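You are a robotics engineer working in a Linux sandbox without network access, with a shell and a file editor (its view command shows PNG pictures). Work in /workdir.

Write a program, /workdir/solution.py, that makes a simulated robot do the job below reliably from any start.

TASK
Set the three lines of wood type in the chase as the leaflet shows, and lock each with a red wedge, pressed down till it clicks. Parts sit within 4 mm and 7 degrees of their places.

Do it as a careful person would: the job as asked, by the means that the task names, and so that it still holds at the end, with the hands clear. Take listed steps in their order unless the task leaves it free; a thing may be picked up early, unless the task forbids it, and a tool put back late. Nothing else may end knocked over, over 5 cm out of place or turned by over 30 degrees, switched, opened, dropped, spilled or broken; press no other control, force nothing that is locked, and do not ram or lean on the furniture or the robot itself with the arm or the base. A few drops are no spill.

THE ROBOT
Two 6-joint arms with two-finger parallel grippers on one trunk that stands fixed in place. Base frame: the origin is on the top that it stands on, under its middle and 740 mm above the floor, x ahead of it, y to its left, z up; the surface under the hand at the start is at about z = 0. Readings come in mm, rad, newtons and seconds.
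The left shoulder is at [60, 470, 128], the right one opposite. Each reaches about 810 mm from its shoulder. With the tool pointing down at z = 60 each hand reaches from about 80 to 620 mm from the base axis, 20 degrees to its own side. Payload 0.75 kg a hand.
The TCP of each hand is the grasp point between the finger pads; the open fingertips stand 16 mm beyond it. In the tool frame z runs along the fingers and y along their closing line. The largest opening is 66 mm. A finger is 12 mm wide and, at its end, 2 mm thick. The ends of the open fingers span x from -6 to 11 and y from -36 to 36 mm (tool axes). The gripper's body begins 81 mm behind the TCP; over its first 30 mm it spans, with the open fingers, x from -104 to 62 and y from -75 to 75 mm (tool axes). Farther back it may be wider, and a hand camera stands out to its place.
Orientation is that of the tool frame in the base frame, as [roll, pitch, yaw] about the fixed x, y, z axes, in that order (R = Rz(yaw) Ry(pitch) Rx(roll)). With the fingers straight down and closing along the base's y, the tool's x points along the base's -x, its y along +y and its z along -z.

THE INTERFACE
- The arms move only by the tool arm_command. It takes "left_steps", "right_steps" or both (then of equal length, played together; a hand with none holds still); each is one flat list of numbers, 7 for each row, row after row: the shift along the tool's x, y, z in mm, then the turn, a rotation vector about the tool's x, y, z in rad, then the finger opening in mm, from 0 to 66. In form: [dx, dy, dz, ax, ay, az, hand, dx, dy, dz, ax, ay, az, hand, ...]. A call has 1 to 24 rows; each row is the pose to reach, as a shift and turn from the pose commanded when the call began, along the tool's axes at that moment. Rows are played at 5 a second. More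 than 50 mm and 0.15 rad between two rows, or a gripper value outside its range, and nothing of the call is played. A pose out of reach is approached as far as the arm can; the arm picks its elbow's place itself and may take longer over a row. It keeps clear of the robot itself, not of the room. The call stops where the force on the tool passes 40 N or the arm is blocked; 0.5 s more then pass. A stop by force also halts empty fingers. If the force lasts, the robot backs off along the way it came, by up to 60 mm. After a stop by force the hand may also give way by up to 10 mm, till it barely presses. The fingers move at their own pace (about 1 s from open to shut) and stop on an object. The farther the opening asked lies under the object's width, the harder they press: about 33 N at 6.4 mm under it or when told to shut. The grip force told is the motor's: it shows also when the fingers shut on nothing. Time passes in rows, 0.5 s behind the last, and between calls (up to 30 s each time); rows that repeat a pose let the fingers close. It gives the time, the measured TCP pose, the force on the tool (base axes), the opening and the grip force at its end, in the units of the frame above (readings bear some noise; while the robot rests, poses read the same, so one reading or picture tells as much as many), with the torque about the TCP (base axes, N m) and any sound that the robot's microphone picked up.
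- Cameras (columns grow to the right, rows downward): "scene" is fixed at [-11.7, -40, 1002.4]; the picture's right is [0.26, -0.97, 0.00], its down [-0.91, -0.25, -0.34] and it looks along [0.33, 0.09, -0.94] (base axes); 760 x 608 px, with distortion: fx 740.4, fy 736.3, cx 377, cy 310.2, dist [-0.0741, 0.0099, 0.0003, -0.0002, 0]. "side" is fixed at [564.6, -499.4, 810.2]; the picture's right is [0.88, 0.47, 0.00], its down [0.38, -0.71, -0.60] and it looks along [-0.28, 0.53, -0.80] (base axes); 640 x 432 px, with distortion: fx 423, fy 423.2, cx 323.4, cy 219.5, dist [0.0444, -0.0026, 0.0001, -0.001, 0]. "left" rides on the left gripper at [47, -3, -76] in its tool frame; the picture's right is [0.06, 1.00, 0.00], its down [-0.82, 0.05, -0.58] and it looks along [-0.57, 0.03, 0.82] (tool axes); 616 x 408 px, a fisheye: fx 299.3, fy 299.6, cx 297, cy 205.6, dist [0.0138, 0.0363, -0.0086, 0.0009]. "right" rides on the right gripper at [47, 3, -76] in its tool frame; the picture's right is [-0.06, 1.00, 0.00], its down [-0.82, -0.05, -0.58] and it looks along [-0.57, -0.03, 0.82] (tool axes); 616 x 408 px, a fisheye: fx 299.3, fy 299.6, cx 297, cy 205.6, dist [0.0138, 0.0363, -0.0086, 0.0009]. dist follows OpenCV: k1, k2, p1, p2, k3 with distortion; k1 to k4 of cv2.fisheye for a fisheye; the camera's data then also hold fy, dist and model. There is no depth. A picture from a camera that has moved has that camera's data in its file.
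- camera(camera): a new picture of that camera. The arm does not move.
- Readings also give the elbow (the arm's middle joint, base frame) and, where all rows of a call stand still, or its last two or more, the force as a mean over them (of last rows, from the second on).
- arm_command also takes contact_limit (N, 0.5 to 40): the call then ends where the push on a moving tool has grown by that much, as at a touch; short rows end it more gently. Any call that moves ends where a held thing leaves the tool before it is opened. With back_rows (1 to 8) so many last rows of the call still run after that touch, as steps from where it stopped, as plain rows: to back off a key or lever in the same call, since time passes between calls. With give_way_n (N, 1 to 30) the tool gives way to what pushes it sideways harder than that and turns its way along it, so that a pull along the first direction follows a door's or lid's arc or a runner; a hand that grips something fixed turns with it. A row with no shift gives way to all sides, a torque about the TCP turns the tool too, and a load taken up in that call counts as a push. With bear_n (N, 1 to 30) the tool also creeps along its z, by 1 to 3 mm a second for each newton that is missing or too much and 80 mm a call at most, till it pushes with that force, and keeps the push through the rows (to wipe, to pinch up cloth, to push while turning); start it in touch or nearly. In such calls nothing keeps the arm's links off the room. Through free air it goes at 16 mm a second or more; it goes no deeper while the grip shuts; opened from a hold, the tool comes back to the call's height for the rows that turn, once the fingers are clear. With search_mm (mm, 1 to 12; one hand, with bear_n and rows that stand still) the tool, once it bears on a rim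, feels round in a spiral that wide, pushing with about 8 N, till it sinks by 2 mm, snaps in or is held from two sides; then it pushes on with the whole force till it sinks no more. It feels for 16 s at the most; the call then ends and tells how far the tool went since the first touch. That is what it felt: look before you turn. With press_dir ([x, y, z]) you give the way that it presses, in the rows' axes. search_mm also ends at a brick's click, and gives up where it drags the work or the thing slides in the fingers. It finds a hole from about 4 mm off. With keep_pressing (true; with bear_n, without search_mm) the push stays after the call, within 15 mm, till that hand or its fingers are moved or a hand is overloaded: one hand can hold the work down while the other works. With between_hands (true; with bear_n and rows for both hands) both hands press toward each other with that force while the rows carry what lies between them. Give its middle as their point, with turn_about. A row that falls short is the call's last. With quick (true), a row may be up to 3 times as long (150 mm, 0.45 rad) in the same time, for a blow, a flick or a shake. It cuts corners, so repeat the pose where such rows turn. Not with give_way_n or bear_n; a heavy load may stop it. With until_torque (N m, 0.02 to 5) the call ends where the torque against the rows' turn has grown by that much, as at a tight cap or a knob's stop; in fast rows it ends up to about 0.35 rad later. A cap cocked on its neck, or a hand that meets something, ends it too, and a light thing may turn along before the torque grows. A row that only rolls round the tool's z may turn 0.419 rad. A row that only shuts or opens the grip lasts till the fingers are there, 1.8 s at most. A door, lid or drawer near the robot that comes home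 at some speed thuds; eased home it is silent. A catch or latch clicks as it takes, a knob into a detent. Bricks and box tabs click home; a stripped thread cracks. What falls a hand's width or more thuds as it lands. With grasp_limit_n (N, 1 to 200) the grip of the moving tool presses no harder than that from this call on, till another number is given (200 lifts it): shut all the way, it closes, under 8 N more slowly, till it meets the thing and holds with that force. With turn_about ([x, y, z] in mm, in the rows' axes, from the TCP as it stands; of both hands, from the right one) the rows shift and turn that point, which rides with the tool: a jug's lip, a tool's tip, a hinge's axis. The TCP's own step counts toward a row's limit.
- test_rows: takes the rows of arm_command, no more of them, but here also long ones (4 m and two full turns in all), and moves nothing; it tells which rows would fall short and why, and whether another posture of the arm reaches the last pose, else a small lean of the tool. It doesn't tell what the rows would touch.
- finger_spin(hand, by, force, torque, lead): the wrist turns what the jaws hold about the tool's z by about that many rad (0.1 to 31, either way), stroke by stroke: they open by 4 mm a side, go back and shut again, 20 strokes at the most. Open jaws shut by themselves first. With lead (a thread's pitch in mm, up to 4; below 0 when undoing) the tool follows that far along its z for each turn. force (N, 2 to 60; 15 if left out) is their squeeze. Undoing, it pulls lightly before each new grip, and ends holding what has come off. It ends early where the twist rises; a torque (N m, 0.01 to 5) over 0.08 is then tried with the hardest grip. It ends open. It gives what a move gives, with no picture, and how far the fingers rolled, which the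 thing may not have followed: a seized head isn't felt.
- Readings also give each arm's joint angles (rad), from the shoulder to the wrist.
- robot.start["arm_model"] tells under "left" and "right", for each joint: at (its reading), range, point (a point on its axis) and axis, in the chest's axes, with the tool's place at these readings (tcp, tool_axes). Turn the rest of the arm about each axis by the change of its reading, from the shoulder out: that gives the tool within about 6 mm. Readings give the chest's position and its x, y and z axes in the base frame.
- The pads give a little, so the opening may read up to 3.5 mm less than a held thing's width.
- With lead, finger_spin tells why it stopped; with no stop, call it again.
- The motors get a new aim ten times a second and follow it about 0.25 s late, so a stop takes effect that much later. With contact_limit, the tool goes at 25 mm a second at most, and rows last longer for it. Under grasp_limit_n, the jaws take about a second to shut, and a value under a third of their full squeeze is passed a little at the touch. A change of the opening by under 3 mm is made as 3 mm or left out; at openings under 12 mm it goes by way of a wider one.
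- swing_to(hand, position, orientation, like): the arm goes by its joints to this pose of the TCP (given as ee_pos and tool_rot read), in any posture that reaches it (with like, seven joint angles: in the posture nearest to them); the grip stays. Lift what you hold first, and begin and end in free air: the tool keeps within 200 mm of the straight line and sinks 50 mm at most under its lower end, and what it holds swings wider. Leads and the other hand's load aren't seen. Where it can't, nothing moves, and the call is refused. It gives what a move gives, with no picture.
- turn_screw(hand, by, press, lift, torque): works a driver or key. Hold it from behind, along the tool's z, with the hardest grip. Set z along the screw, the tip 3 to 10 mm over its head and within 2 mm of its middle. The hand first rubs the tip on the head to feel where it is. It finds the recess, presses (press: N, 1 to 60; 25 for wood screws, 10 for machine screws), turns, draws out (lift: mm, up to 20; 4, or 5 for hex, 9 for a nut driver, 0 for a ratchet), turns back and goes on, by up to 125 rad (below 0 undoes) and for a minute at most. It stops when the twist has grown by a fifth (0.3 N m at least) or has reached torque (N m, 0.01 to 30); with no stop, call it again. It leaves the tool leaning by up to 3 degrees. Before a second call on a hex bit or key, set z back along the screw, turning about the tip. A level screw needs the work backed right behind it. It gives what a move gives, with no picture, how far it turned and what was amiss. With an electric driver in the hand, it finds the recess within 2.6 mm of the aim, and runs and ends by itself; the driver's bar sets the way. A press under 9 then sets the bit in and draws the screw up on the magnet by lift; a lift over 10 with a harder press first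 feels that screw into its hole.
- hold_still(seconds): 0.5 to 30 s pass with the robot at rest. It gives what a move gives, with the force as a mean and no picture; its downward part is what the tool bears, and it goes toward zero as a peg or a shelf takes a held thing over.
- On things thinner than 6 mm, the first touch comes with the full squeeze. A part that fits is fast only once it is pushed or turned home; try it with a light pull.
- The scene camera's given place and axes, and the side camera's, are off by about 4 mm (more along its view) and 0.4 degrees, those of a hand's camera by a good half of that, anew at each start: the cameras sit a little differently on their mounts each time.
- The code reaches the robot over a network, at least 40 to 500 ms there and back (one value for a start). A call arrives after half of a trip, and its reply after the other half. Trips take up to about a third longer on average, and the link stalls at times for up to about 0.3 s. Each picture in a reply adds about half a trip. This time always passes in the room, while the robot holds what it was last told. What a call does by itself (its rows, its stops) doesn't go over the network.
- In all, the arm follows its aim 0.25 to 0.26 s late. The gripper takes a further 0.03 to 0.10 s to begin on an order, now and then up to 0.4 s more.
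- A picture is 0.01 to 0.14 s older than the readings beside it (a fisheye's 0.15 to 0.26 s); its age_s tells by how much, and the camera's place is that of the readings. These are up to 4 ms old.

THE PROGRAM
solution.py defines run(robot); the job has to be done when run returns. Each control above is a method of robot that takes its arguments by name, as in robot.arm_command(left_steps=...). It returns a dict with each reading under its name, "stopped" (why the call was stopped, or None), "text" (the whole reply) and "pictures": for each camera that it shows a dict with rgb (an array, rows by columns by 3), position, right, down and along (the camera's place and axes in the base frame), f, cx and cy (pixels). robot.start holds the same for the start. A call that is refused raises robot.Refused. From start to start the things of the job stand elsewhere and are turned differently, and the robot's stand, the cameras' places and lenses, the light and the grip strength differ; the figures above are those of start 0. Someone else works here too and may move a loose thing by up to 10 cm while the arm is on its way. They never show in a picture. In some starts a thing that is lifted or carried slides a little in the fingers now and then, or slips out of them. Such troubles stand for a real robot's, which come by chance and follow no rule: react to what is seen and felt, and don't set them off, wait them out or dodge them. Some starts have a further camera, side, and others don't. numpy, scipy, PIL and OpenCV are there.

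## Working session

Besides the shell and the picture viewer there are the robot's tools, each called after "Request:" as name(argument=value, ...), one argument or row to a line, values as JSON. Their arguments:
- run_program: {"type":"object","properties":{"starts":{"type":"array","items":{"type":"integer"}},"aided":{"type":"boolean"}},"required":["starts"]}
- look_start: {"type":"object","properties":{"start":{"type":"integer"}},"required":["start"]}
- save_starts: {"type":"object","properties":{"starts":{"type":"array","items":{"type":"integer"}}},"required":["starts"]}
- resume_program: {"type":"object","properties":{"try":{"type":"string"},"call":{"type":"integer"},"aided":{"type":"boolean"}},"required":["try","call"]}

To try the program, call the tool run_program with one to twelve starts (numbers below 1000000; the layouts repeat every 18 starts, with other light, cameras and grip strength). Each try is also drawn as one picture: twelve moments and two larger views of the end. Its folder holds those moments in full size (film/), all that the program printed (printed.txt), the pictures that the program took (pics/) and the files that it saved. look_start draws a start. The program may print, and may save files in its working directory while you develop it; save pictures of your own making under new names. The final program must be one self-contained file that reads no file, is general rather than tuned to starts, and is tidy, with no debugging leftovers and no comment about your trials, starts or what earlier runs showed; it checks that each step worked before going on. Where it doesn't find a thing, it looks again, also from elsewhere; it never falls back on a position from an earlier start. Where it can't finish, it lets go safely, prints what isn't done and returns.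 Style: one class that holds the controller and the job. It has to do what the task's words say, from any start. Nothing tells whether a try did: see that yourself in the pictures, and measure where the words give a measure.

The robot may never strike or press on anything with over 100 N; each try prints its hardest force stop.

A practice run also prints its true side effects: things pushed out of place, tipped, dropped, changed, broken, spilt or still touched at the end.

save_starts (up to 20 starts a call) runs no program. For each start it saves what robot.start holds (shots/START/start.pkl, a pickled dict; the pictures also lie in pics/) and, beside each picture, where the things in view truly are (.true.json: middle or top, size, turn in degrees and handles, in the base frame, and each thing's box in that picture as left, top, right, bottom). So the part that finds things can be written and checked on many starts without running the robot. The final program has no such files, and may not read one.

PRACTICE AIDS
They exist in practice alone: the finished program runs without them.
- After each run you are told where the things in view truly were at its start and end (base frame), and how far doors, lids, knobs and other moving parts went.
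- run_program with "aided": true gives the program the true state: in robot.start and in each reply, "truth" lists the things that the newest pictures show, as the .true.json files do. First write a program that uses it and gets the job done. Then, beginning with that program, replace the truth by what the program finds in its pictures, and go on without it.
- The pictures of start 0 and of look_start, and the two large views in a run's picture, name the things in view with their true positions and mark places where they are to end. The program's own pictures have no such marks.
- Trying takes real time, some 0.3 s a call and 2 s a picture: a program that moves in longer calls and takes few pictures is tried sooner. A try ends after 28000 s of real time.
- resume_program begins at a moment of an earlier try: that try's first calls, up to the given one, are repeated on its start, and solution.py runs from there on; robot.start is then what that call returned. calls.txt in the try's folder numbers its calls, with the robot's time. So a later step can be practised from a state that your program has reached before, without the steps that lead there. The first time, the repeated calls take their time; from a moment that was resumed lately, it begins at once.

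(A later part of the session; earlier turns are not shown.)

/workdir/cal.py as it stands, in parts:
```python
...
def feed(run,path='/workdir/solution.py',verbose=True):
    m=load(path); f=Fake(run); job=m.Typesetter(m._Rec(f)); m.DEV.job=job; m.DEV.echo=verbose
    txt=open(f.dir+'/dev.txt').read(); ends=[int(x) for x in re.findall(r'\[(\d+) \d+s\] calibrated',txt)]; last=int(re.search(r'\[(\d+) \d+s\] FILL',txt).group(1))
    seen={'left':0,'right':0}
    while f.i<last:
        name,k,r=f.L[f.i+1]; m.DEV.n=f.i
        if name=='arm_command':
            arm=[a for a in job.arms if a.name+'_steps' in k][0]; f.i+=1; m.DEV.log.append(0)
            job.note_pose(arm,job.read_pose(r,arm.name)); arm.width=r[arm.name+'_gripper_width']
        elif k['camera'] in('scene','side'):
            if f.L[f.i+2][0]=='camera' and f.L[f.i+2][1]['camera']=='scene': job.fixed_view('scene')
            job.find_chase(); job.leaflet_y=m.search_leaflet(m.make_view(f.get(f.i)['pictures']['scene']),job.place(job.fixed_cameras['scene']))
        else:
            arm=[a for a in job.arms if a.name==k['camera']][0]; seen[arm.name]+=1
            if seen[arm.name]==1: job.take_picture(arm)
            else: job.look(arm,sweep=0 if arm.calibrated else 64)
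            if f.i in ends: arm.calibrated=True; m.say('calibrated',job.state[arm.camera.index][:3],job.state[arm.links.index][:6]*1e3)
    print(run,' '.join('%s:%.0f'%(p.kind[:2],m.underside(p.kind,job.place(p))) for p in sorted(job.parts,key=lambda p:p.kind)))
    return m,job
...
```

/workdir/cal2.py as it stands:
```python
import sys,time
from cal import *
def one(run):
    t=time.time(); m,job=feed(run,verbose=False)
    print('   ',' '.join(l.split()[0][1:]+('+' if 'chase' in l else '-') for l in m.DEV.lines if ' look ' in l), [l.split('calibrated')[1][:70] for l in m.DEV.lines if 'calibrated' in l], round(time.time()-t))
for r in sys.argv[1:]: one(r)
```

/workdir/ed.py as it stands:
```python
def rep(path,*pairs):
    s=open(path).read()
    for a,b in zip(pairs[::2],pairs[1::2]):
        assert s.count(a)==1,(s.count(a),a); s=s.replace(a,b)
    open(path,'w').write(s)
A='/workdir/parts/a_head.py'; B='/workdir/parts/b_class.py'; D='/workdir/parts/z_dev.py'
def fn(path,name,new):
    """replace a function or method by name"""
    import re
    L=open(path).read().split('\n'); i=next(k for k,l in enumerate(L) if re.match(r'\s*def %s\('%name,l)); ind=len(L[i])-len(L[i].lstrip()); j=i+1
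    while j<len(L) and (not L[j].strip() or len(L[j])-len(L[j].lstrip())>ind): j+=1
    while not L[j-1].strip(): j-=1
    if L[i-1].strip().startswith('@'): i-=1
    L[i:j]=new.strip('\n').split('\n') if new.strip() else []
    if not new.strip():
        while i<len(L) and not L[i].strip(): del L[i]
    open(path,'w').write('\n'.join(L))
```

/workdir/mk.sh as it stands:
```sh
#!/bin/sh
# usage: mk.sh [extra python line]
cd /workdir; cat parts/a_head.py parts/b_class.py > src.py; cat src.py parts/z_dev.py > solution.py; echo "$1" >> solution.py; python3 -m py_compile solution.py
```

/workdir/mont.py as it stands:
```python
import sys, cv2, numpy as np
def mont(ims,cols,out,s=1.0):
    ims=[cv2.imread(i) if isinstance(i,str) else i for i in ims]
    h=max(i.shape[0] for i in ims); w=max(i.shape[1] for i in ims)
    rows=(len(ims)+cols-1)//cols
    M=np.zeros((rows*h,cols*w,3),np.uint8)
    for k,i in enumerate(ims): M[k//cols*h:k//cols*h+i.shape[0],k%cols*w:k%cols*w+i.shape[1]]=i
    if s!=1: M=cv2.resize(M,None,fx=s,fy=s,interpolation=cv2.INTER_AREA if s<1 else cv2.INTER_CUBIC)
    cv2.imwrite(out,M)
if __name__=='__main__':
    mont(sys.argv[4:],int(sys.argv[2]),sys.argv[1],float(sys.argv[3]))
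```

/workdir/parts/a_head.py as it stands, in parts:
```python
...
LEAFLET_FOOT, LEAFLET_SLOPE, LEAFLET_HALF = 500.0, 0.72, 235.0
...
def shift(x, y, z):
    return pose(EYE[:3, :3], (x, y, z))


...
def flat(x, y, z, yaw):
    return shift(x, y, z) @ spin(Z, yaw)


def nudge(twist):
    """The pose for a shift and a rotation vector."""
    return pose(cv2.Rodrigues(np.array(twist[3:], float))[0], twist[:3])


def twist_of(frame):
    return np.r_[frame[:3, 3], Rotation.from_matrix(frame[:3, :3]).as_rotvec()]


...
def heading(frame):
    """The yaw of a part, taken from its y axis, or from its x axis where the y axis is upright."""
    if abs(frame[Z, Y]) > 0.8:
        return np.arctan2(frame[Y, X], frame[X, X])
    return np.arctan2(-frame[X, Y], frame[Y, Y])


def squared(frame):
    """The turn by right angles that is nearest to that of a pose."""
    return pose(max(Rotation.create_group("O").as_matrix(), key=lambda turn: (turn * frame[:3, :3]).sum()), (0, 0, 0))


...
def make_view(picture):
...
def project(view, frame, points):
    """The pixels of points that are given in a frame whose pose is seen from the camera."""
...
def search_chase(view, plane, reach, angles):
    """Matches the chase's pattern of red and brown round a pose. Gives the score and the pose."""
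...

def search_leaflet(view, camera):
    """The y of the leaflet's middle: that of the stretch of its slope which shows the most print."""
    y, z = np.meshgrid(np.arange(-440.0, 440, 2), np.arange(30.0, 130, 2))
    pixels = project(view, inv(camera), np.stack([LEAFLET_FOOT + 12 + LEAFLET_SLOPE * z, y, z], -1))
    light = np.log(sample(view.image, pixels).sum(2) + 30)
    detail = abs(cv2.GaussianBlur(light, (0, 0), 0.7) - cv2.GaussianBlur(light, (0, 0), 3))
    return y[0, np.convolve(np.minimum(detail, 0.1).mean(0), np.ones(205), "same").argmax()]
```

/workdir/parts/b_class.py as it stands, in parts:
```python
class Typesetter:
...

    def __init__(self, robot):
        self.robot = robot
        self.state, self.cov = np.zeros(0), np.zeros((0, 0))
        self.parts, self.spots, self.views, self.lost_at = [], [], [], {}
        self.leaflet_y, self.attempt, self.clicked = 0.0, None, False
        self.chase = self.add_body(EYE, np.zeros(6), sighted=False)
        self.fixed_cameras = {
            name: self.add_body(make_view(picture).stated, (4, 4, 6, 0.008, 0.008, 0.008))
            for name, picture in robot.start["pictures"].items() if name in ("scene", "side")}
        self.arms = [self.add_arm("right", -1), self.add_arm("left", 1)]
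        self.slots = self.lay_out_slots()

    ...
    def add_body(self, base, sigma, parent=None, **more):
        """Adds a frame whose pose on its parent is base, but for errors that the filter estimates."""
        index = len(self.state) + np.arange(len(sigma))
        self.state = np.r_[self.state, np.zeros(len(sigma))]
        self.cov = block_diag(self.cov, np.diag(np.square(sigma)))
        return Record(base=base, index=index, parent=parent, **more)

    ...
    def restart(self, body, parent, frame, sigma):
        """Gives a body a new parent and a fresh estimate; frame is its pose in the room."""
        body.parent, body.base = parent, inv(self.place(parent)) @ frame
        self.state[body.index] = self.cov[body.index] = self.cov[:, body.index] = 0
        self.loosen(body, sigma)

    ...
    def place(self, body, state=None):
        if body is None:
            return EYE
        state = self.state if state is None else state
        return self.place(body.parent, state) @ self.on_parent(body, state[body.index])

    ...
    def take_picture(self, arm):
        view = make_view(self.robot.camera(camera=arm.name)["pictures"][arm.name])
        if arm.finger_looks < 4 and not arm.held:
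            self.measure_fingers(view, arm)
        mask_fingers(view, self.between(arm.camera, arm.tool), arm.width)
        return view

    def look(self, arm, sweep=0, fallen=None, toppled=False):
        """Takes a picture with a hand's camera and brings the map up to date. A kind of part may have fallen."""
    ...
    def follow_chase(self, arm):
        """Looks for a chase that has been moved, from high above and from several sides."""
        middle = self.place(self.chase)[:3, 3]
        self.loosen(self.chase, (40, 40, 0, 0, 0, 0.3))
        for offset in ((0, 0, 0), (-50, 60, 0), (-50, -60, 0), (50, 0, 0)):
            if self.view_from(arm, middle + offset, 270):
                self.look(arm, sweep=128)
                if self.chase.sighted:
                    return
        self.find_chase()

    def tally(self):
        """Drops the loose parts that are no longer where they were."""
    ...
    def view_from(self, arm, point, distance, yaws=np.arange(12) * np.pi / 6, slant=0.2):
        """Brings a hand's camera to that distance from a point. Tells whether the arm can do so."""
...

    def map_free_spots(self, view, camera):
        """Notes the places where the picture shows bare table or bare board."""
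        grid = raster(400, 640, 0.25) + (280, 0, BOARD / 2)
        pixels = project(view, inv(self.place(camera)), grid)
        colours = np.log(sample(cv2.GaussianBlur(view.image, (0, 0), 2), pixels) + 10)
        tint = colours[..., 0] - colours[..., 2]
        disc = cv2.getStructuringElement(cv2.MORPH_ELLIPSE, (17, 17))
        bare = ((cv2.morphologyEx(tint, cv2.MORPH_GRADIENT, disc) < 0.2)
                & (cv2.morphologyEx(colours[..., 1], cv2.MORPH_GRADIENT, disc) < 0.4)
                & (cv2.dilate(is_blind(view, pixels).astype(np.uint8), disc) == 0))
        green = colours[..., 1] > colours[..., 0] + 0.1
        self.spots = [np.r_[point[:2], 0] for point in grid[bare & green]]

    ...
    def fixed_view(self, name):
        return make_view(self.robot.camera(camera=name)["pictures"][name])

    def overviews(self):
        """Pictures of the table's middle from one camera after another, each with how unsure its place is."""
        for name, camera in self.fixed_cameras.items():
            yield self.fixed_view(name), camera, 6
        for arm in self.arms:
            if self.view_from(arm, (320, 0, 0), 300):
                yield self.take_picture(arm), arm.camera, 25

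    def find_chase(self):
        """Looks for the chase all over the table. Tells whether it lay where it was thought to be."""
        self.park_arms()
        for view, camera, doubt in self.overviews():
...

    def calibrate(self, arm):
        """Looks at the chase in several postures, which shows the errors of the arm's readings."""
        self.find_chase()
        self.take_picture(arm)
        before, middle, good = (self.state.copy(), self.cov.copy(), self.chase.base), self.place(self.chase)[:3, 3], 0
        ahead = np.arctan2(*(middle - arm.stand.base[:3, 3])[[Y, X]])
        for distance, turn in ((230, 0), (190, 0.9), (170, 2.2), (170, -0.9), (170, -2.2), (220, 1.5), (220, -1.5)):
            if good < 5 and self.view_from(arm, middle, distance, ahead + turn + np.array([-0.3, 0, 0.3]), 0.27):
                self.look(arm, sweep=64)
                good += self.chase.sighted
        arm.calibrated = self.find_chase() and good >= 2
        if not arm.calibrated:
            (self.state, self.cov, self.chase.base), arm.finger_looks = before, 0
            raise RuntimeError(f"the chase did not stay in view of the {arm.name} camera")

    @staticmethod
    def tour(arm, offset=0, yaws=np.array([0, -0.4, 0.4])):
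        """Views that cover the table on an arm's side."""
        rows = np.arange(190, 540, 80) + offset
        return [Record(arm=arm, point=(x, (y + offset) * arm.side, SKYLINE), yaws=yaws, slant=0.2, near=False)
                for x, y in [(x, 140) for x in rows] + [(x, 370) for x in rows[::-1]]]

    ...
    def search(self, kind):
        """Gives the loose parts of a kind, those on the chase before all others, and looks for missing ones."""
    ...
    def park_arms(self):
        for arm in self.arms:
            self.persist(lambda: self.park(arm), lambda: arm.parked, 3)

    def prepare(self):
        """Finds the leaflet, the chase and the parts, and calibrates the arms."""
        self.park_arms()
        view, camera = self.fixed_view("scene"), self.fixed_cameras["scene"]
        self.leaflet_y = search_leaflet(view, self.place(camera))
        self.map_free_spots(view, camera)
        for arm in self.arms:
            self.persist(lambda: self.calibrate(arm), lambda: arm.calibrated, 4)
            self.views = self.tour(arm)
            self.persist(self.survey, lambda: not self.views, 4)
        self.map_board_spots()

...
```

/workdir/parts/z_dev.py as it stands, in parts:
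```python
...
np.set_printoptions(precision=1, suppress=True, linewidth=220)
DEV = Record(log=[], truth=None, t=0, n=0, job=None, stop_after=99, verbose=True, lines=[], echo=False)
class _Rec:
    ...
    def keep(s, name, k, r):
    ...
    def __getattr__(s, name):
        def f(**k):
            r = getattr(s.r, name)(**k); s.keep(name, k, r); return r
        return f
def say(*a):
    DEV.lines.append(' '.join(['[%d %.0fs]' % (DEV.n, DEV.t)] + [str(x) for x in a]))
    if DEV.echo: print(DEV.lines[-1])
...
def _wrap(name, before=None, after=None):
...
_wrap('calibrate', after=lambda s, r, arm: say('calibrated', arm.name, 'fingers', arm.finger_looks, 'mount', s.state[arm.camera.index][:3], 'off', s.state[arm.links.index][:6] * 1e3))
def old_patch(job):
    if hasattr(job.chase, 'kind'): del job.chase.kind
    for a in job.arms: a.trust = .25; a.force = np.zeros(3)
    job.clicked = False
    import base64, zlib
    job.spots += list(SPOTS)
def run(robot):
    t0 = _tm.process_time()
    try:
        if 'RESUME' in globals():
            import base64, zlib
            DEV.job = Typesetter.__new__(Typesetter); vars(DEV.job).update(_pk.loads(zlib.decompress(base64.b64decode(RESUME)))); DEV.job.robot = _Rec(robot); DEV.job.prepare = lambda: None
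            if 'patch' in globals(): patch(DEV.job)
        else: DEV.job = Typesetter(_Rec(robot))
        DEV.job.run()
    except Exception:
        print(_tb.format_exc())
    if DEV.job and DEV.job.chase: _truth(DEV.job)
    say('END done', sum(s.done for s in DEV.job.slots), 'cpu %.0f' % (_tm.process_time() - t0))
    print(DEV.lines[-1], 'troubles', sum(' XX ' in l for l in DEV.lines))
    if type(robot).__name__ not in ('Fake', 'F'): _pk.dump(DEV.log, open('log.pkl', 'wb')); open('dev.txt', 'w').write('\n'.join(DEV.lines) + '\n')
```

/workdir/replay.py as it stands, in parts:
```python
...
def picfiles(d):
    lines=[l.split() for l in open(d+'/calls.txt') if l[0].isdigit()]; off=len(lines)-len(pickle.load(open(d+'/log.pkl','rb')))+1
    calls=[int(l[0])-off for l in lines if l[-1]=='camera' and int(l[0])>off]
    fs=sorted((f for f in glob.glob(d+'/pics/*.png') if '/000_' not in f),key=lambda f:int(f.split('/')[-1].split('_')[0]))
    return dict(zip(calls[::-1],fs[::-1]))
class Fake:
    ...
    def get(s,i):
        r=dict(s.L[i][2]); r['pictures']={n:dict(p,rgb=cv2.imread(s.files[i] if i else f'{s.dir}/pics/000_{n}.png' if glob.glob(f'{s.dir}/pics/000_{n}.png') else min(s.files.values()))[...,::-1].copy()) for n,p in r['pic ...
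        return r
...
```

```bash
cd /workdir && cat > tmp/e41.py <<'EOF'
from ed import *
rep(B,
'''        self.fixed_cameras = {
            name: self.add_body(make_view(picture).stated, (4, 4, 6, 0.008, 0.008, 0.008))
            for name, picture in robot.start["pictures"].items() if name in ("scene", "side")}
''','',
'''        self.find_chase()

    def tally''','''        self.restart(self.chase, None, *self.spot_chase())
        raise RuntimeError("the chase is not where it was")

    def tally''',
'''"""Looks for a chase that has been moved, from high above and from several sides."""''',
'''"""Looks for a chase that has been moved: from high above and from several sides, then all over the table."""''',
'''        view, camera = self.fixed_view("scene"), self.fixed_cameras["scene"]
        self.leaflet_y = search_leaflet(view, self.place(camera))
        self.map_free_spots(view, camera)
''','''        view = self.fixed_view("scene")
        self.leaflet_y = search_leaflet(view)
        self.map_free_spots(view)
''',
'''def map_free_spots(self, view, camera):''','''def map_free_spots(self, view):''',
'''pixels = project(view, inv(self.place(camera)), grid)''','''pixels = project(view, inv(view.stated), grid)''')
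rep(A,'def search_leaflet(view, camera):','def search_leaflet(view):',
'''pixels = project(view, inv(camera), np.stack([LEAFLET_FOOT''','''pixels = project(view, inv(view.stated), np.stack([LEAFLET_FOOT''',
'''def squared(frame):''','''def are_apart(frame, other, distance):
    offset = twist_of(inv(frame) @ other)
    return norm(offset[:3]) > distance or norm(offset[3:]) > 0.1


def squared(frame):''')
fn(B,'overviews','''
    def overviews(self):
        """Pictures of the table's middle from one camera after another."""
        self.park_arms()
        for name in ("scene", "side"):
            if name in self.robot.start["pictures"]:
                yield self.fixed_view(name)
        for arm in self.arms:
            if self.view_from(arm, (320, 0, 0), 300):
                yield self.take_picture(arm)
''')
fn(B,'find_chase','''
    def spot_chase(self):
        """Looks for the chase all over the table. Gives its rough pose and how unsure that is."""
        for view in self.overviews():
            score, frame = search_chase(view, inv(view.stated) @ shift(300, 0, 8), 180, np.arange(90) * np.pi / 45)
            if score > 0.6:
                frame, doubt = view.stated @ frame, 25 if view.fisheye else 6
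                return flat(*frame[:2, 3], 0, heading(frame)), (doubt, doubt, 0, 0, 0, 0.04)
        raise RuntimeError("the chase was not found")
''')
fn(B,'calibrate','''
    def calibrate(self, arm):
        """Looks at the chase in several postures, which shows the arm's errors if the chase stays in place."""
        frame, sigma = self.spot_chase()
        if are_apart(frame, self.chase.base, sigma[X]):
            self.restart(self.chase, None, frame, sigma)
        before, middle, good = (self.state.copy(), self.cov.copy()), self.place(self.chase)[:3, 3], 0
        ahead, arm.finger_looks = np.arctan2(*(middle - arm.stand.base[:3, 3])[[Y, X]]), 0
        self.take_picture(arm)
        try:
            for distance, turn in self.CALIBRATION_VIEWS:
                if good < 5 and self.view_from(arm, middle, distance, ahead + turn + np.array([-0.3, 0, 0.3]), 0.27):
                    self.look(arm, sweep=64)
                    good += self.chase.sighted
            if good < 2 or are_apart(frame, self.spot_chase()[0], sigma[X]):
                raise RuntimeError(f"the chase did not stay in view of the {arm.name} camera")
        except RuntimeError:
            self.state, self.cov = before
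            raise
        arm.calibrated = True
''')
rep(B,'''
    def __init__(self, robot):''','''    CALIBRATION_VIEWS = ((230, 0), (190, 0.9), (170, 2.2), (170, -0.9), (170, -2.2), (220, 1.5), (220, -1.5))

    def __init__(self, robot):''')
rep('/workdir/cal.py','''job.find_chase(); job.leaflet_y=m.search_leaflet(m.make_view(f.get(f.i)['pictures']['scene']),job.place(job.fixed_cameras['scene']))''',
'''job.park_arms=lambda:0; fr,sg=job.spot_chase(); job.leaflet_y=m.search_leaflet(m.make_view(f.get(f.i)['pictures']['scene']))
            if m.are_apart(fr,job.chase.base,6): job.restart(job.chase,None,fr,sg)''')
EOF
PYTHONPATH=. python3 tmp/e41.py && ./mk.sh "" && time python3 cal2.py 016_start128 016_start129 016_start140 016_start142 016_start144 015_start131 015_start122 015_start124 015_start127 015_start130 015_start117 2>&1 | cut -c1-330
```

```text
016_start128 A:6 A:6 C:6 E:6 E:6 E:-0 E:6 F:6 G:6 L:6 P:6 R:6 R:6 T:6 T:6 U:6 fl:6 le:7 we:3 we:4 we:3
    7+ 9+ 11+ 14+ 16+ 18+ 20+ 22+ 24- 26- 28- 30- 32+ 34+ 36+ 40+ 42+ 44+ 47+ 49+ 52+ 54+ 56+ 58+ 60- 62- 64- 66+ 68+ 70+ [' [-1.3  0.8 -5.6] [  3.8   3.5  -1.5 -41.5  -6.5  63.7]', ' [-1.  -1.4 -1.1] [ 6.7  4.9 -3.8 -4.5  2.7 44.4]'] 21
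016_start129 A:6 A:6 C:6 E:0 E:6 E:6 E:6 F:6 G:6 L:6 P:6 R:6 R:6 T:6 T:6 U:6 fl:6 le:6 we:8 we:4 we:9
    7+ 9+ 11+ 14+ 16+ 18+ 20+ 22+ 24+ 26+ 28- 30+ 32+ 34+ 36- 41+ 43+ 46+ 49+ 52+ 55+ 57+ 59+ 61+ 63+ 65- 67- 69- 71- 73- [' [ 2.6  0.7 -1.4] [ 14.    1.1   4.8 -42.4  -1.9  -1.3]', ' [0.1 0.9 1.5] [ 14.4  -2.8   4.9 -27.6  -0.1  27.4]'] 21
016_start140 A:6 A:6 C:8 E:6 E:6 E:6 E:6 F:6 G:6 L:6 P:6 R:6 R:6 T:6 T:6 U:6 fl:6 le:6 we:3 we:-2
    7+ 9+ 11+ 14+ 16+ 18+ 20+ 22+ 24+ 26- 28- 30- 32+ 34+ 36+ 41+ 43+ 46+ 49+ 52+ 55+ 57+ 59+ 61+ 63- 65- 67- 69- 71- 73- [' [2.9 0.7 1.6] [ -3.4   5.9   0.3 -15.9  24.7 -25. ]', ' [ 1.8  1.3 -7.3] [-20.7   6.7   1.8  40.5 -53.6  42.2]'] 22
016_start142 A:6 A:6 C:6 E:6 E:6 E:6 E:6 F:6 G:6 L:6 P:6 R:6 R:0 T:6 T:6 U:6 fl:6 le:6 we:8 we:-6 we:4
    8+ 10+ 12+ 15+ 17+ 19+ 21+ 23- 25- 27- 29- 31- 33- 35- 37+ 41+ 43+ 45+ 48+ 50+ 53+ 55+ 57+ 59- 61- 63- 65- 67- 69- 71+ [' [-0.6  2.7  1.3] [  5.8   5.5   3.5 -26.6 -12.8 -38.8]', ' [1.3 0.5 2.5] [ 15.5  -5.   12.2 -55.7 -31.7   2.2]'] 20
016_start144 A:6 A:6 C:6 E:6 E:6 E:6 E:6 F:6 G:6 L:0 P:6 R:6 R:6 T:6 T:6 U:6 fl:6 le:6 we:2 we:-4 we:7
    8+ 10+ 12+ 15+ 17+ 19+ 21+ 23+ 25- 27- 29- 31- 33- 35+ 37- 42+ 44+ 46+ 49+ 51+ 54+ 56+ 58+ 60- 62- 64- 66- 68+ 70+ 72+ [' [-0.1  0.5 -5.7] [-9.1 -0.3  5.2 -2.1  2.8 -2.8]', ' [-2.4 -3.7 -1.7] [-10.7   2.4  -1.    1.8 -53.5 -11.6]'] 22
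015_start131 A:6 A:6 C:6 E:6 E:6 E:6 E:6 F:6 G:6 L:6 P:6 R:6 R:6 T:6 T:6 U:6 fl:6 le:6 we:3 we:4 we:3
    6+ 8+ 10+ 13+ 16+ 18+ 20+ 22+ 24+ 26- 28- 30+ 32+ 34+ 36- 41+ 43+ 46+ 49+ 52+ 55+ 57+ 59+ 61+ 63+ 65- 67- 69- 71- 73- [' [ 2.4  0.6 -2.6] [-10.5  -2.4   5.   24.4  14.7  63.9]', ' [ 0.4  2.9 -2.6] [ 12.8 -13.2   6.3 -69.9 -42.1 119.5]'] 25
015_start122 A:6 A:6 C:6 E:6 E:6 E:6 E:6 F:6 G:6 L:6 P:6 R:6 R:6 T:6 T:6 U:6 fl:6 le:6 we:4 we:1 we:-4
    6+ 8+ 10+ 13+ 15+ 17+ 19+ 21+ 23+ 25- 27- 29- 31- 33- 35- 40+ 42+ 45+ 48+ 51+ 54+ 56+ 58+ 60+ 62- 64- 66- 68- 70- 72- [' [-1.9  0.2 -0.3] [ -3.9   1.3  -6.3 -15.4  28.7 -21.3]', ' [-0.7 -2.  -0.4] [-18.5  -3.7  -4.   31.7 -52.1  47.7]'] 23
015_start124 A:6 A:6 C:6 E:6 E:6 E:6 E:6 F:6 G:6 L:6 P:6 R:6 R:0 T:6 T:6 U:6 fl:6 le:6 we:3 we:-2 we:-12
    7+ 9+ 11+ 14+ 17+ 19+ 21+ 23+ 25- 27- 29- 31- 33- 35- 37- 42+ 44+ 46+ 49+ 51+ 54+ 56+ 58+ 60- 62- 64- 66- 68- 70+ 72- [' [-1.2  1.4 -1.6] [ -3.9   1.7   5.7 -26.  -12.6 -19. ]', ' [-2.5  1.6 -0.2] [ 18.1   2.1  -1.9 -53.1 -26.2  15.8]'] 22
015_start127 A:6 A:6 C:6 E:6 E:6 E:0 E:6 F:6 G:6 L:6 P:6 R:6 R:6 T:6 T:6 U:6 fl:6 le:6 we:2 we:3 we:0
    7+ 9+ 12+ 15+ 18+ 20+ 22+ 24+ 26+ 28- 30- 32+ 34+ 36+ 38- 42+ 44+ 46+ 49+ 51+ 54+ 56+ 58+ 60+ 62+ 64- 66- 68- 70- 72- [' [-0.4  1.5 -1.2] [ 24.8   1.7  -3.4 -75.6 -33.9  28.7]', ' [-0.2 -0.7 -1.7] [  3.7   3.1  -4.6  -2.8 -25.9  37.6]'] 22
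015_start130 A:6 A:6 C:6 E:6 E:6 E:6 E:6 F:6 G:0 L:6 P:6 R:6 R:6 T:6 T:6 U:6 fl:6 le:6 we:3 we:4 we:3
    7+ 9+ 12+ 15+ 18+ 20+ 22+ 24+ 26+ 28- 30- 32- 34+ 36- 38- 42+ 44+ 47+ 50+ 52+ 55+ 57+ 59+ 61+ 63- 65- 67- 69+ 71+ 73- [' [-1.6  1.4 -1.3] [  9.3  -7.3  -2.1  31.  -26.4  37.9]', ' [-0.3  1.   1.4] [  4.4 -13.2  11.1 -28.3 -28.3   5.5]'] 26
015_start117 A:6 A:6 C:6 E:6 E:6 E:6 E:6 F:6 G:6 L:6 P:6 R:6 R:6 T:6 T:6 U:6 fl:6 le:6 we:5 we:4 we:1
    7+ 9+ 11+ 14+ 16+ 18+ 20+ 22+ 24- 26- 28- 30- 32- 34- 36- 40+ 42+ 44+ 47+ 49+ 52+ 54+ 56+ 58+ 60- 62- 64- 66+ 68+ 70- [' [-1.   0.8  1. ] [  2.9   0.3   6.1 -27.1  24.5 -14.6]', ' [-0.7  0.3 -3.2] [  4.3   9.    1.4 -12.1  15.4 -18.7]'] 21
real	4m6.515s
user	7m37.208s
sys	0m1.586s
```

```bash
cd /workdir && cat > tmp/e42.py <<'EOF'
from ed import *
rep(B,'25 if view.fisheye else 6','25 if view.fisheye else 7')
rep(D,'''            r = getattr(s.r, name)(**k); s.keep(name, k, r); return r
''','''            fall = name == 'arm_command' and DEV.drop is not None and any(a.held for a in DEV.job.arms)
            if fall:
                key = list(k)[0]; rows = np.reshape(k[key], (-1, 7)); fall = DEV.drop <= min(len(rows), 17)
                if fall:
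                    last = rows[DEV.drop - 1]; k = {key: np.r_[rows[:DEV.drop], [last + (0, 0, 0, 0, 0, 0, 22)] * 3, [last] * 3].ravel().tolist()}; DEV.drop = None
                else: DEV.drop = max(DEV.drop - len(rows), 1)
            r = getattr(s.r, name)(**k)
            if fall: r['stopped'] = 'INJECTED drop'
            s.keep(name, k, r); return r
''',
'''lines=[], echo=False)''','''lines=[], echo=False, drop=None, picks=0, faults={}, rng=None)''',
'''def old_patch(job):''','''def _jolt(size):
    a = DEV.rng.uniform(0, 6.3); return flat(size * np.cos(a), size * np.sin(a), 0, DEV.rng.uniform(-.2, .2))
def _fault(s, r, arm, part, grip):
    DEV.picks += 1; f = DEV.faults.get(DEV.picks)
    if f: say('  FAULT', f, part.kind)
    if f == 'drop': DEV.drop = int(DEV.rng.integers(3, 30))
    if f == 'chase': j = _jolt(DEV.rng.uniform(8, 90)); s.chase.base = s.chase.base @ j; say('   by', j[:2, 3], heading(j) * 57)
    if f == 'slide': part.base = part.base @ nudge(DEV.rng.uniform(-1, 1, 6) * (5, 0, 4, 0, .3, 0))
    if f == 'tray':
        ps = [p for p in s.parts if p.parent is None and s.place(p)[1, 3] * arm.side > 0]
        if ps:
            c = shift(*np.mean([s.place(p)[:3, 3] for p in ps], 0)); j = _jolt(DEV.rng.uniform(15, 90)); say('   by', j[:2, 3], heading(j) * 57)
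            for p in ps: p.base = c @ j @ inv(c) @ p.base
_wrap('pick', after=_fault)
def old_patch(job):''',
'''    t0 = _tm.process_time()
''','''    t0 = _tm.process_time(); DEV.rng = np.random.default_rng(int(abs(sum(robot.start['left_ee_pos'])) * 10) + globals().get('SEED', 0))
''')
EOF
PYTHONPATH=. python3 tmp/e42.py && ./mk.sh "DEV.faults={2:'drop',5:'chase',7:'drop',9:'tray',11:'slide',13:'drop',16:'chase',19:'drop',23:'slide',25:'drop',28:'chase'}" && grep -ho "('hand', array(\[.*\])" runs/01[456]*/dev.txt | python3 -c "
import sys,re,numpy as np
A=np.array([[float(x) for x in re.findall(r'-?\d+\.?\d*',l)] for l in sys.stdin]); print(A.shape); print(np.percentile(abs(A),[50,90,99,99.8,100],axis=0).round(1))"
```

```text
(945, 6)
[[ 0.1  0.   0.2  0.1  0.5  0.1]
 [ 0.6  0.1  0.9  0.4  1.8  0.4]
 [ 1.9  0.3  1.9  0.8  8.6  1.1]
 [ 2.2  0.7  2.7  0.9  9.7  1.8]
 [ 3.   0.8  3.6  1.2 11.   2.2]]
```

Request:
run_program(
  starts=[149,128,129],
  aided=true,
)

```text
start 149: the program ran to its end; ended at 1707 s after 679 calls; force stops 0; side effects: none; picture: runs/017_start149/film.png
truly, at the start (base frame, mm): type chase middle [364.0, -56.0, 7.0], turned 176.0 degrees; letter t block middle [373.0, -283.0, 18.0], turned -75.0 degrees; letter e block middle [461.0, 251.0, 18.0], turned 70.0 degrees; letter a block middle [304.0, -342.0, 18.0], turned 148.0 degrees; letter r block middle [299.0, 221.0, 18.0], turned -42.0 degrees; leaf ornament middle [288.0, 280.0, 18.0], turned -5.0 degrees; flower ornament middle [289.0, -294.0, 18.0], turned -1.0 degrees; letter g block middle [384.0, 180.0, 18.0], turned -69.0 degrees; letter l block middle [328.0, 167.0, 18.0], turned -142.0 degrees; letter u block middle [433.0, -239.0, 18.0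], turned -93.0 degrees; letter e block middle [300.0, -411.0, 18.0], turned 168.0 degrees; letter c block middle [432.0, -351.0, 18.0], turned -118.0 degrees; letter r block middle [303.0, -239.0, 18.0], turned 170.0 degrees; letter e block middle [261.0, 92.0, 18.0], turned 163.0 degrees; letter a block middle [431.0, 167.0, 18.0], turned -99.0 degrees; letter t block middle [303.0, 112.0, 18.0], turned -90.0 degrees
truly, at the end (base frame, mm): type chase middle [364.0, -56.0, 7.0], turned 176.0 degrees; letter t block middle [297.0, -100.0, 17.0], turned 176.0 degrees; letter e block middle [411.0, -58.0, 17.0], turned 176.0 degrees; letter a block middle [341.0, -104.0, 17.0], turned 176.0 degrees; letter r block middle [328.0, -4.0, 17.0], turned 177.0 degrees; leaf ornament middle [397.0, -107.0, 17.0], turned 176.0 degrees; flower ornament middle [312.0, -52.0, 17.0], turned 176.0 degrees; letter g block middle [345.0, -54.0, 17.0], turned 176.0 degrees; letter l block middle [367.0, -56.0, 17.0], turned 176.0 degrees; letter u block middle [389.0, -57.0, 17.0], turned 176.0 degrees; letter e block middle [319.0, -103.0, 17.0], turned 176.0 degrees; letter c block middle [304.0, -2.0, 17.0], turned 176.0 degrees; letter r block middle [363.0, -105.0, 17.0], turned 176.0 degrees; letter e block middle [419.0, -9.0, 19.0], turned -67.0 degrees; letter a block middle [431.0, 167.0, 18.0], turned -99.0 degrees; letter t block middle [303.0, 112.0, 18.0], turned -90.0 degrees
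Stopped: no E was found
Not done: the E of line 3.
Not done: the A of line 3.
Not done: the T of line 3.
Not done: the E of line 3.
Not done: the wedge of line 1.
Not done: the wedge of line 2.
Not done: the wedge of line 3.
[679 1707s] END done 12 cpu 168 troubles 6

start 128: the program ran to its end; ended at 1422 s after 587 calls; force stops 0; side effects: none; picture: runs/017_start128/film.png
truly, at the start (base frame, mm): type chase middle [311.0, 33.0, 7.0], turned 94.0 degrees; letter t block middle [421.0, -188.0, 18.0], turned -94.0 degrees; letter e block middle [422.0, 380.0, 18.0], turned -172.0 degrees; letter a block middle [319.0, -307.0, 18.0], turned -87.0 degrees; letter r block middle [368.0, 370.0, 18.0], turned -138.0 degrees; leaf ornament middle [288.0, 380.0, 18.0], turned -5.0 degrees; flower ornament middle [368.0, -222.0, 18.0], turned 66.0 degrees; letter g block middle [369.0, 202.0, 18.0], turned -162.0 degrees; letter l block middle [281.0, 265.0, 18.0], turned -90.0 degrees; letter u block middle [416.0, -129.0, 18.0], turned -90.0 degrees; letter e block middle [378.0, -287.0, 18.0], turned -53.0 degrees; letter c block middle [427.0, -298.0, 18.0], turned -81.0 degrees; letter r block middle [271.0, -136.0, 18.0], turned -83.0 degrees; letter e block middle [226.0, 159.0, 12.0], turned -116.0 degrees; letter a block middle [458.0, 260.0, 18.0], turned -47.0 degrees; letter t block middle [369.0, 271.0, 18.0], turned -88.0 degrees
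truly, at the end (base frame, mm): type chase middle [311.0, 33.0, 7.0], turned 94.0 degrees; letter t block middle [421.0, -188.0, 18.0], turned -94.0 degrees; letter e block middle [308.0, 88.0, 17.0], turned 10.0 degrees; letter a block middle [260.0, 50.0, 17.0], turned 94.0 degrees; letter r block middle [262.0, 28.0, 17.0], turned 94.0 degrees; leaf ornament middle [264.0, -6.0, 17.0], turned 94.0 degrees; flower ornament middle [185.0, -96.0, 12.0], turned 135.0 degrees; letter g block middle [411.0, 237.0, 18.0], turned -156.0 degrees; letter l block middle [281.0, 265.0, 18.0], turned -90.0 degrees; letter u block middle [417.0, -129.0, 18.0], turned -90.0 degrees; letter e block middle [378.0, -287.0, 18.0], turned -53.0 degrees; letter c block middle [428.0, -298.0, 18.0], turned -81.0 degrees; letter r block middle [271.0, -136.0, 18.0], turned -83.0 degrees; letter e block middle [226.0, 159.0, 12.0], turned -116.0 degrees; letter a block middle [458.0, 260.0, 18.0], turned -47.0 degrees; letter t block middle [257.0, 94.0, 17.0], turned 94.0 degrees
Stopped: the right hand met something on its way down
Not done: the flower of line 2.
Not done: the G of line 2.
Not done: the L of line 2.
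Not done: the U of line 2.
Not done: the E of line 2.
Not done: the C of line 3.
Not done: the R of line 3.
Not done: the E of line 3.
Not done: the A of line 3.
Not done: the T of line 3.
Not done: the E of line 3.
Not done: the wedge of line 1.
Not done: the wedge of line 2.
Not done: the wedge of line 3.
[587 1422s] END done 5 cpu 120 troubles 22

start 129: the program ran to its end; ended at 1594 s after 704 calls; force stops 0; side effects: none; picture: runs/017_start129/film.png
truly, at the start (base frame, mm): type chase middle [393.0, -68.0, 7.0], turned -86.0 degrees; letter t block middle [434.0, -298.0, 18.0], turned -97.0 degrees; letter e block middle [437.0, 279.0, 18.0], turned -90.0 degrees; letter a block middle [410.0, -252.0, 18.0], turned 8.0 degrees; letter r block middle [392.0, 275.0, 18.0], turned 137.0 degrees; leaf ornament middle [288.0, 279.0, 18.0], turned -5.0 degrees; flower ornament middle [289.0, -269.0, 18.0], turned -56.0 degrees; letter g block middle [461.0, 229.0, 18.0], turned 132.0 degrees; letter l block middle [301.0, 229.0, 18.0], turned -119.0 degrees; letter u block middle [307.0, -424.0, 18.0], turned 30.0 degrees; letter e block middle [404.0, -462.0, 12.0], turned 92.0 degrees; letter c block middle [347.0, -354.0, 18.0], turned -83.0 degrees; letter r block middle [425.0, -354.0, 18.0], turned 178.0 degrees; letter e block middle [337.0, 100.0, 18.0], turned -153.0 degrees; letter a block middle [283.0, 172.0, 18.0], turned -82.0 degrees; letter t block middle [455.0, 182.0, 18.0], turned 99.0 degrees
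truly, at the end (base frame, mm): type chase middle [393.0, -69.0, 7.0], turned -86.0 degrees; letter t block middle [447.0, -129.0, 17.0], turned -86.0 degrees; letter e block middle [342.0, -26.0, 17.0], turned -86.0 degrees; letter a block middle [444.0, -86.0, 17.0], turned -86.0 degrees; letter r block middle [347.0, -114.0, 17.0], turned -86.0 degrees; leaf ornament middle [441.0, -30.0, 17.0], turned -86.0 degrees; flower ornament middle [397.0, -122.0, 17.0], turned 94.0 degrees; letter g block middle [395.0, -89.0, 17.0], turned -86.0 degrees; letter l block middle [393.0, -67.0, 17.0], turned -86.0 degrees; letter u block middle [391.0, -45.0, 17.0], turned -86.0 degrees; letter e block middle [345.0, -92.0, 17.0], turned -86.0 degrees; letter c block middle [348.0, -136.0, 17.0], turned -86.0 degrees; letter r block middle [442.0, -64.0, 17.0], turned -86.0 degrees; letter e block middle [391.0, -23.0, 17.0], turned -86.0 degrees; letter a block middle [344.0, -70.0, 17.0], turned -86.0 degrees; letter t block middle [342.0, -48.0, 17.0], turned -86.0 degrees
[704 1594s] END done 19 cpu 125 troubles 9
```

```bash
cd /workdir && for s in 149 128 129; do echo == $s; grep -E "FAULT|   by|XX|lost|fallen|follow|forget" runs/017_start$s/dev.txt | cut -c1-120 | head -34; done
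```

```text
== 149
[104 263s]   FAULT drop E
[106 270s]    forget E [ 366. -201.   72.]
[106 270s]    XX swing the E slipped out of the fingers
[106 270s]   lost [ 366. -201.   72.]
[130 335s]   fallen E [ 358.7 -207.    14. ] [-1. -0.  0.] E [ 361.2 -212.8   19.4]
[165 408s]   FAULT chase R
[165 408s]    by [ 48.  -58.5] -5.901275889423945
[167 414s]   follow_chase
[208 514s]   FAULT drop leaf
[209 520s]    forget leaf [ 401. -110.   60.]
[209 520s]    XX swing the leaf slipped out of the fingers
[209 520s]   lost [ 401. -110.   60.]
[212 524s]   fallen leaf [ 400.1 -109.2   36. ] [ 0. -0.  1.] leaf [ 400.3 -108.9   20. ]
[232 568s]   FAULT tray flower
[232 568s]    by [ 71.1 -38. ] 10.297907982923752
[256 623s]    forget wedge [ 363. -227.   12.]
[256 623s]    forget T [ 352. -150.   15.]
[256 623s]    forget A [ 398. -146.   16.]
[256 623s]    forget E [ 374. -149.   15.]
[270 648s]   FAULT slide L
[283 668s]    forget E [ 435. -246.   23.]
[283 668s]    XX advance the L did not come to sit in its place
[288 690s]    forget wedge [390. 100.  13.]
[304 719s]    forget U [ 511. -265.   17.]
[304 719s]    XX pick the U is not where it was
[304 719s]   lost [ 511. -265.   17.]
[306 724s]    forget P [ 439. -279.   17.]
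[311 740s]   FAULT drop U
[313 748s]    forget U [ 426. -186.   71.]
[313 748s]    XX swing the U slipped out of the fingers
[313 748s]   lost [ 426. -186.   71.]
[326 780s]   fallen U [ 469.7 -112.    14. ] [1. 0. 0.] U [ 481.4 -108.8   12.6]
[358 851s]   lost [ 435. -246.   23.]
[360 856s]    forget C [ 529. -376.   17.]
== 128
[100 238s]   FAULT drop E
[102 246s]    forget E [281.  79.  67.]
[102 246s]    XX swing the E slipped out of the fingers
[102 246s]   lost [281.  79.  67.]
[130 322s]   fallen E [321.1  92.   14. ] [1. 0. 0.] E [329.   90.   18.3]
[133 331s]    forget wedge [305. 196.  11.]
[133 331s]    XX pick the E is not where it was
[194 491s]    forget wedge [301. 195.  16.]
[208 518s]   FAULT chase R
[208 518s]    by [-53.   34.4] 7.839768936168317
[211 526s]   follow_chase
[247 603s]   FAULT drop flower
[248 607s]    forget flower [ 377. -195.   71.]
[248 607s]    XX swing the flower slipped out of the fingers
[248 607s]   lost [ 377. -195.   71.]
[265 641s]    XX lower the right hand met something on its way down
[280 669s]   FAULT tray flower
[280 669s]    by [ 16.9 -11.4] 5.830725598614501
[285 683s]    XX lower the right hand met something on its way down
[295 704s]    forget wedge [ 295. -204.   11.]
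[295 704s]    forget R [ 286. -161.   17.]
[295 704s]    forget E [ 408. -301.   17.]
[295 704s]    forget U [ 430. -139.   17.]
[295 704s]    forget C [ 458. -307.   17.]
[304 728s]    XX lower the right hand met something on its way down
[321 766s]   FAULT slide flower
[325 776s]    XX lower the left hand met something on its way down
[341 810s]    XX lower the left hand met something on its way down
[356 844s]   FAULT drop flower
[357 847s]    forget flower [205. 258.  47.]
[357 847s]    XX swing the flower slipped out of the fingers
[357 847s]   lost [205. 258.  47.]
[368 872s]    XX lower the left hand met something on its way down
[385 913s]    XX lower the left hand met something on its way down
== 129
[102 231s]   FAULT drop E
[104 239s]    forget E [ 445. -103.   54.]
[104 239s]    XX swing the E slipped out of the fingers
[104 239s]   lost [ 445. -103.   54.]
[107 243s]   fallen E [ 446.2 -102.2   36. ] [-0.  0.  1.] E [ 445.8 -103.1   18.1]
[145 315s]    forget wedge [ 454. -224.   19.]
[147 320s]   FAULT chase R
[147 320s]    by [-20.4  83.2] -2.595781452817269
[150 327s]   follow_chase
[191 415s]   FAULT drop flower
[192 420s]    forget flower [ 338. -212.   80.]
[192 420s]    XX swing the flower slipped out of the fingers
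[192 420s]   lost [ 338. -212.   80.]
[233 524s]   fallen flower [ 304.  -282.5   18. ] [-0.  1.  0.] flower [ 306.7 -273.6   20.7]
[252 566s]   FAULT tray flower
[252 566s]    by [-27.8  -5.9] 0.6419311883792893
[286 636s]   FAULT slide G
[320 703s]    forget U [ 280. -433.   17.]
[320 703s]    XX pick the U is not where it was
[320 703s]   lost [ 280. -433.   17.]
[324 712s]   FAULT drop U
[325 717s]    forget U [ 329. -404.   78.]
[325 717s]    XX swing the U slipped out of the fingers
[325 717s]   lost [ 329. -404.   78.]
[367 800s]    forget C [ 320. -361.   18.]
[367 800s]    forget C [ 320. -361.   18.]
[367 800s]    XX pick the C is not where it was
[367 800s]   lost [ 320. -361.   18.]
[371 810s]   FAULT chase C
[371 810s]    by [-48.7  47. ] -7.44693692686006
[374 816s]   follow_chase
[380 830s]    forget P [ 334. -248.   17.]
[436 942s]   FAULT drop A
[438 950s]    forget A [344. -65.  67.]
```

```bash
cd /workdir && grep -E "FAULT|   by|XX|lost|fallen|follow|forget" runs/017_start149/dev.txt | cut -c1-120 | tail -n +35; python3 - <<'EOF'
import cv2,glob
from mont import mont
from replay import picfiles
ims=[]
F=picfiles('runs/017_start128')
for i in (105,107,130,133): 
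    i=min(F,key=lambda k:abs(k-i)); im=cv2.imread(F[i])[:280,60:560].copy(); cv2.putText(im,'128:%d'%i,(5,20),0,.7,(0,255,255),2); ims.append(im)
mont(ims,2,'tmp/a.png')
EOF
```

```text
[422 1037s]   FAULT chase E
[422 1037s]    by [ 5.8 32.3] 7.713617312492282
[426 1052s]    forget wedge [390.  98.  14.]
[426 1052s]   follow_chase
[441 1084s]   lost [ 529. -376.   17.]
[484 1184s]   FAULT drop E
[486 1191s]    forget E [349.  -2.  69.]
[486 1191s]    XX swing the E slipped out of the fingers
[486 1191s]   lost [349.  -2.  69.]
[512 1265s]   fallen E [ 362.3 -204.4   14. ] [-1. -0.  0.] wedge [390.5  99.6  12.3]
[517 1281s]   fallen E [ 360.  -209.6   14. ] [-1.  0.  0.] wedge [390.5  99.6  12.3]
[662 1661s]    forget wedge [391. 100.  12.]
```

View /workdir/tmp/a.png

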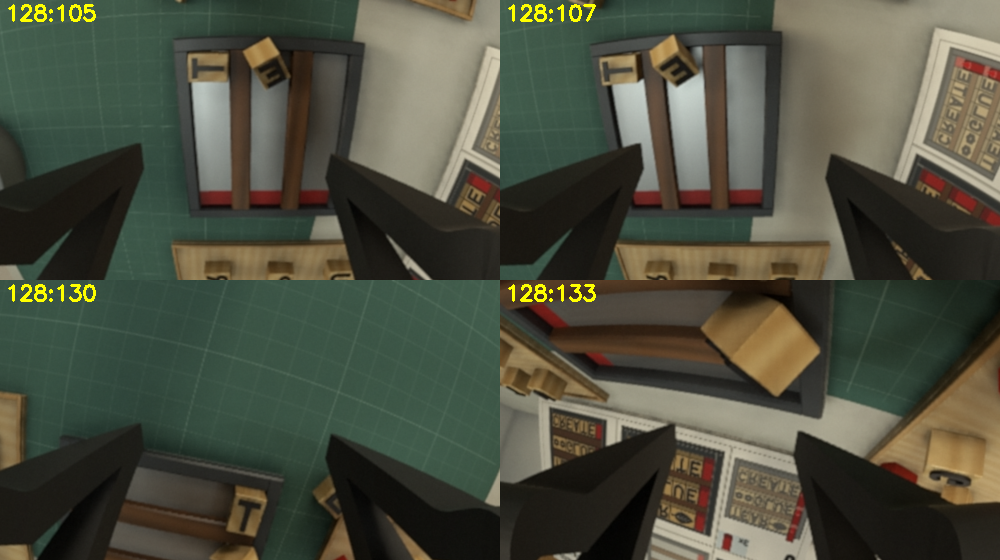

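```bash
cd /workdir && python3 - <<'EOF'
import glob,re,numpy as np
for d in sorted(glob.glob('runs/01[456]*')):
    kind=None; out=[]; ws=[]
    for l in open(d+'/dev.txt'):
        m=re.search(r'pick (left|right) (\w+)',l)
        if m: kind=m.group(2)
        if "('hand'" in l:
            v=np.array([float(x) for x in re.findall(r'-?\d+\.?\d*',l.split("('hand'")[1])])
            if abs(v[[0,2]]).max()>1.8 or abs(v[4])>4: out.append('%s%s:%.1f,%.1f,%.0f'%(l.split()[0],kind[:2],v[0],v[2],v[4]))
    print(d[-8:],' '.join(out))
EOF
```

```text
start114 [220fl:0.8,-1.9,1 [538we:1.9,-1.2,-8 [596we:1.8,-1.2,-7
start115 [378we:-0.7,2.1,2 [423we:2.0,-1.1,-8
start116 [427we:1.9,-1.2,-9
start118 [402we:2.3,-1.5,-11
start119 [433we:1.6,-1.2,-8 [487we:1.4,-1.4,-10 [542we:1.8,-1.2,-7
start120 [449we:3.0,-1.2,-9 [533we:-0.3,-0.7,4
start117 [336A:1.2,-2.6,0 [445we:2.1,-1.3,-9
start121 [427we:1.7,-1.2,-8 [471we:2.2,-0.9,-8
start122 [468we:2.0,-0.5,-8
start123 [379we:-0.4,2.3,2
start124 
start125 [466we:1.0,2.7,-2 [515we:1.3,-1.4,-8
start126 [376A:1.3,-3.1,0 [481we:1.8,-1.4,-10
start127 [422we:0.5,2.5,-6 [483we:1.8,-1.5,-9
start130 [395we:2.0,-1.1,-9 [438we:1.8,-1.4,-9
start131 [151le:-0.5,2.7,-2
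start128 
start129 
start140 [498we:1.8,-0.5,-6
start142 [394we:2.0,-1.5,-9 [470we:-1.1,-1.3,7
start144 [205L:0.5,-3.6,-2 [294R:1.2,-2.1,-4 [490we:2.0,-1.1,-8 [571we:1.5,-1.1,-6
start149 [127A:-0.9,-1.9,-1
```

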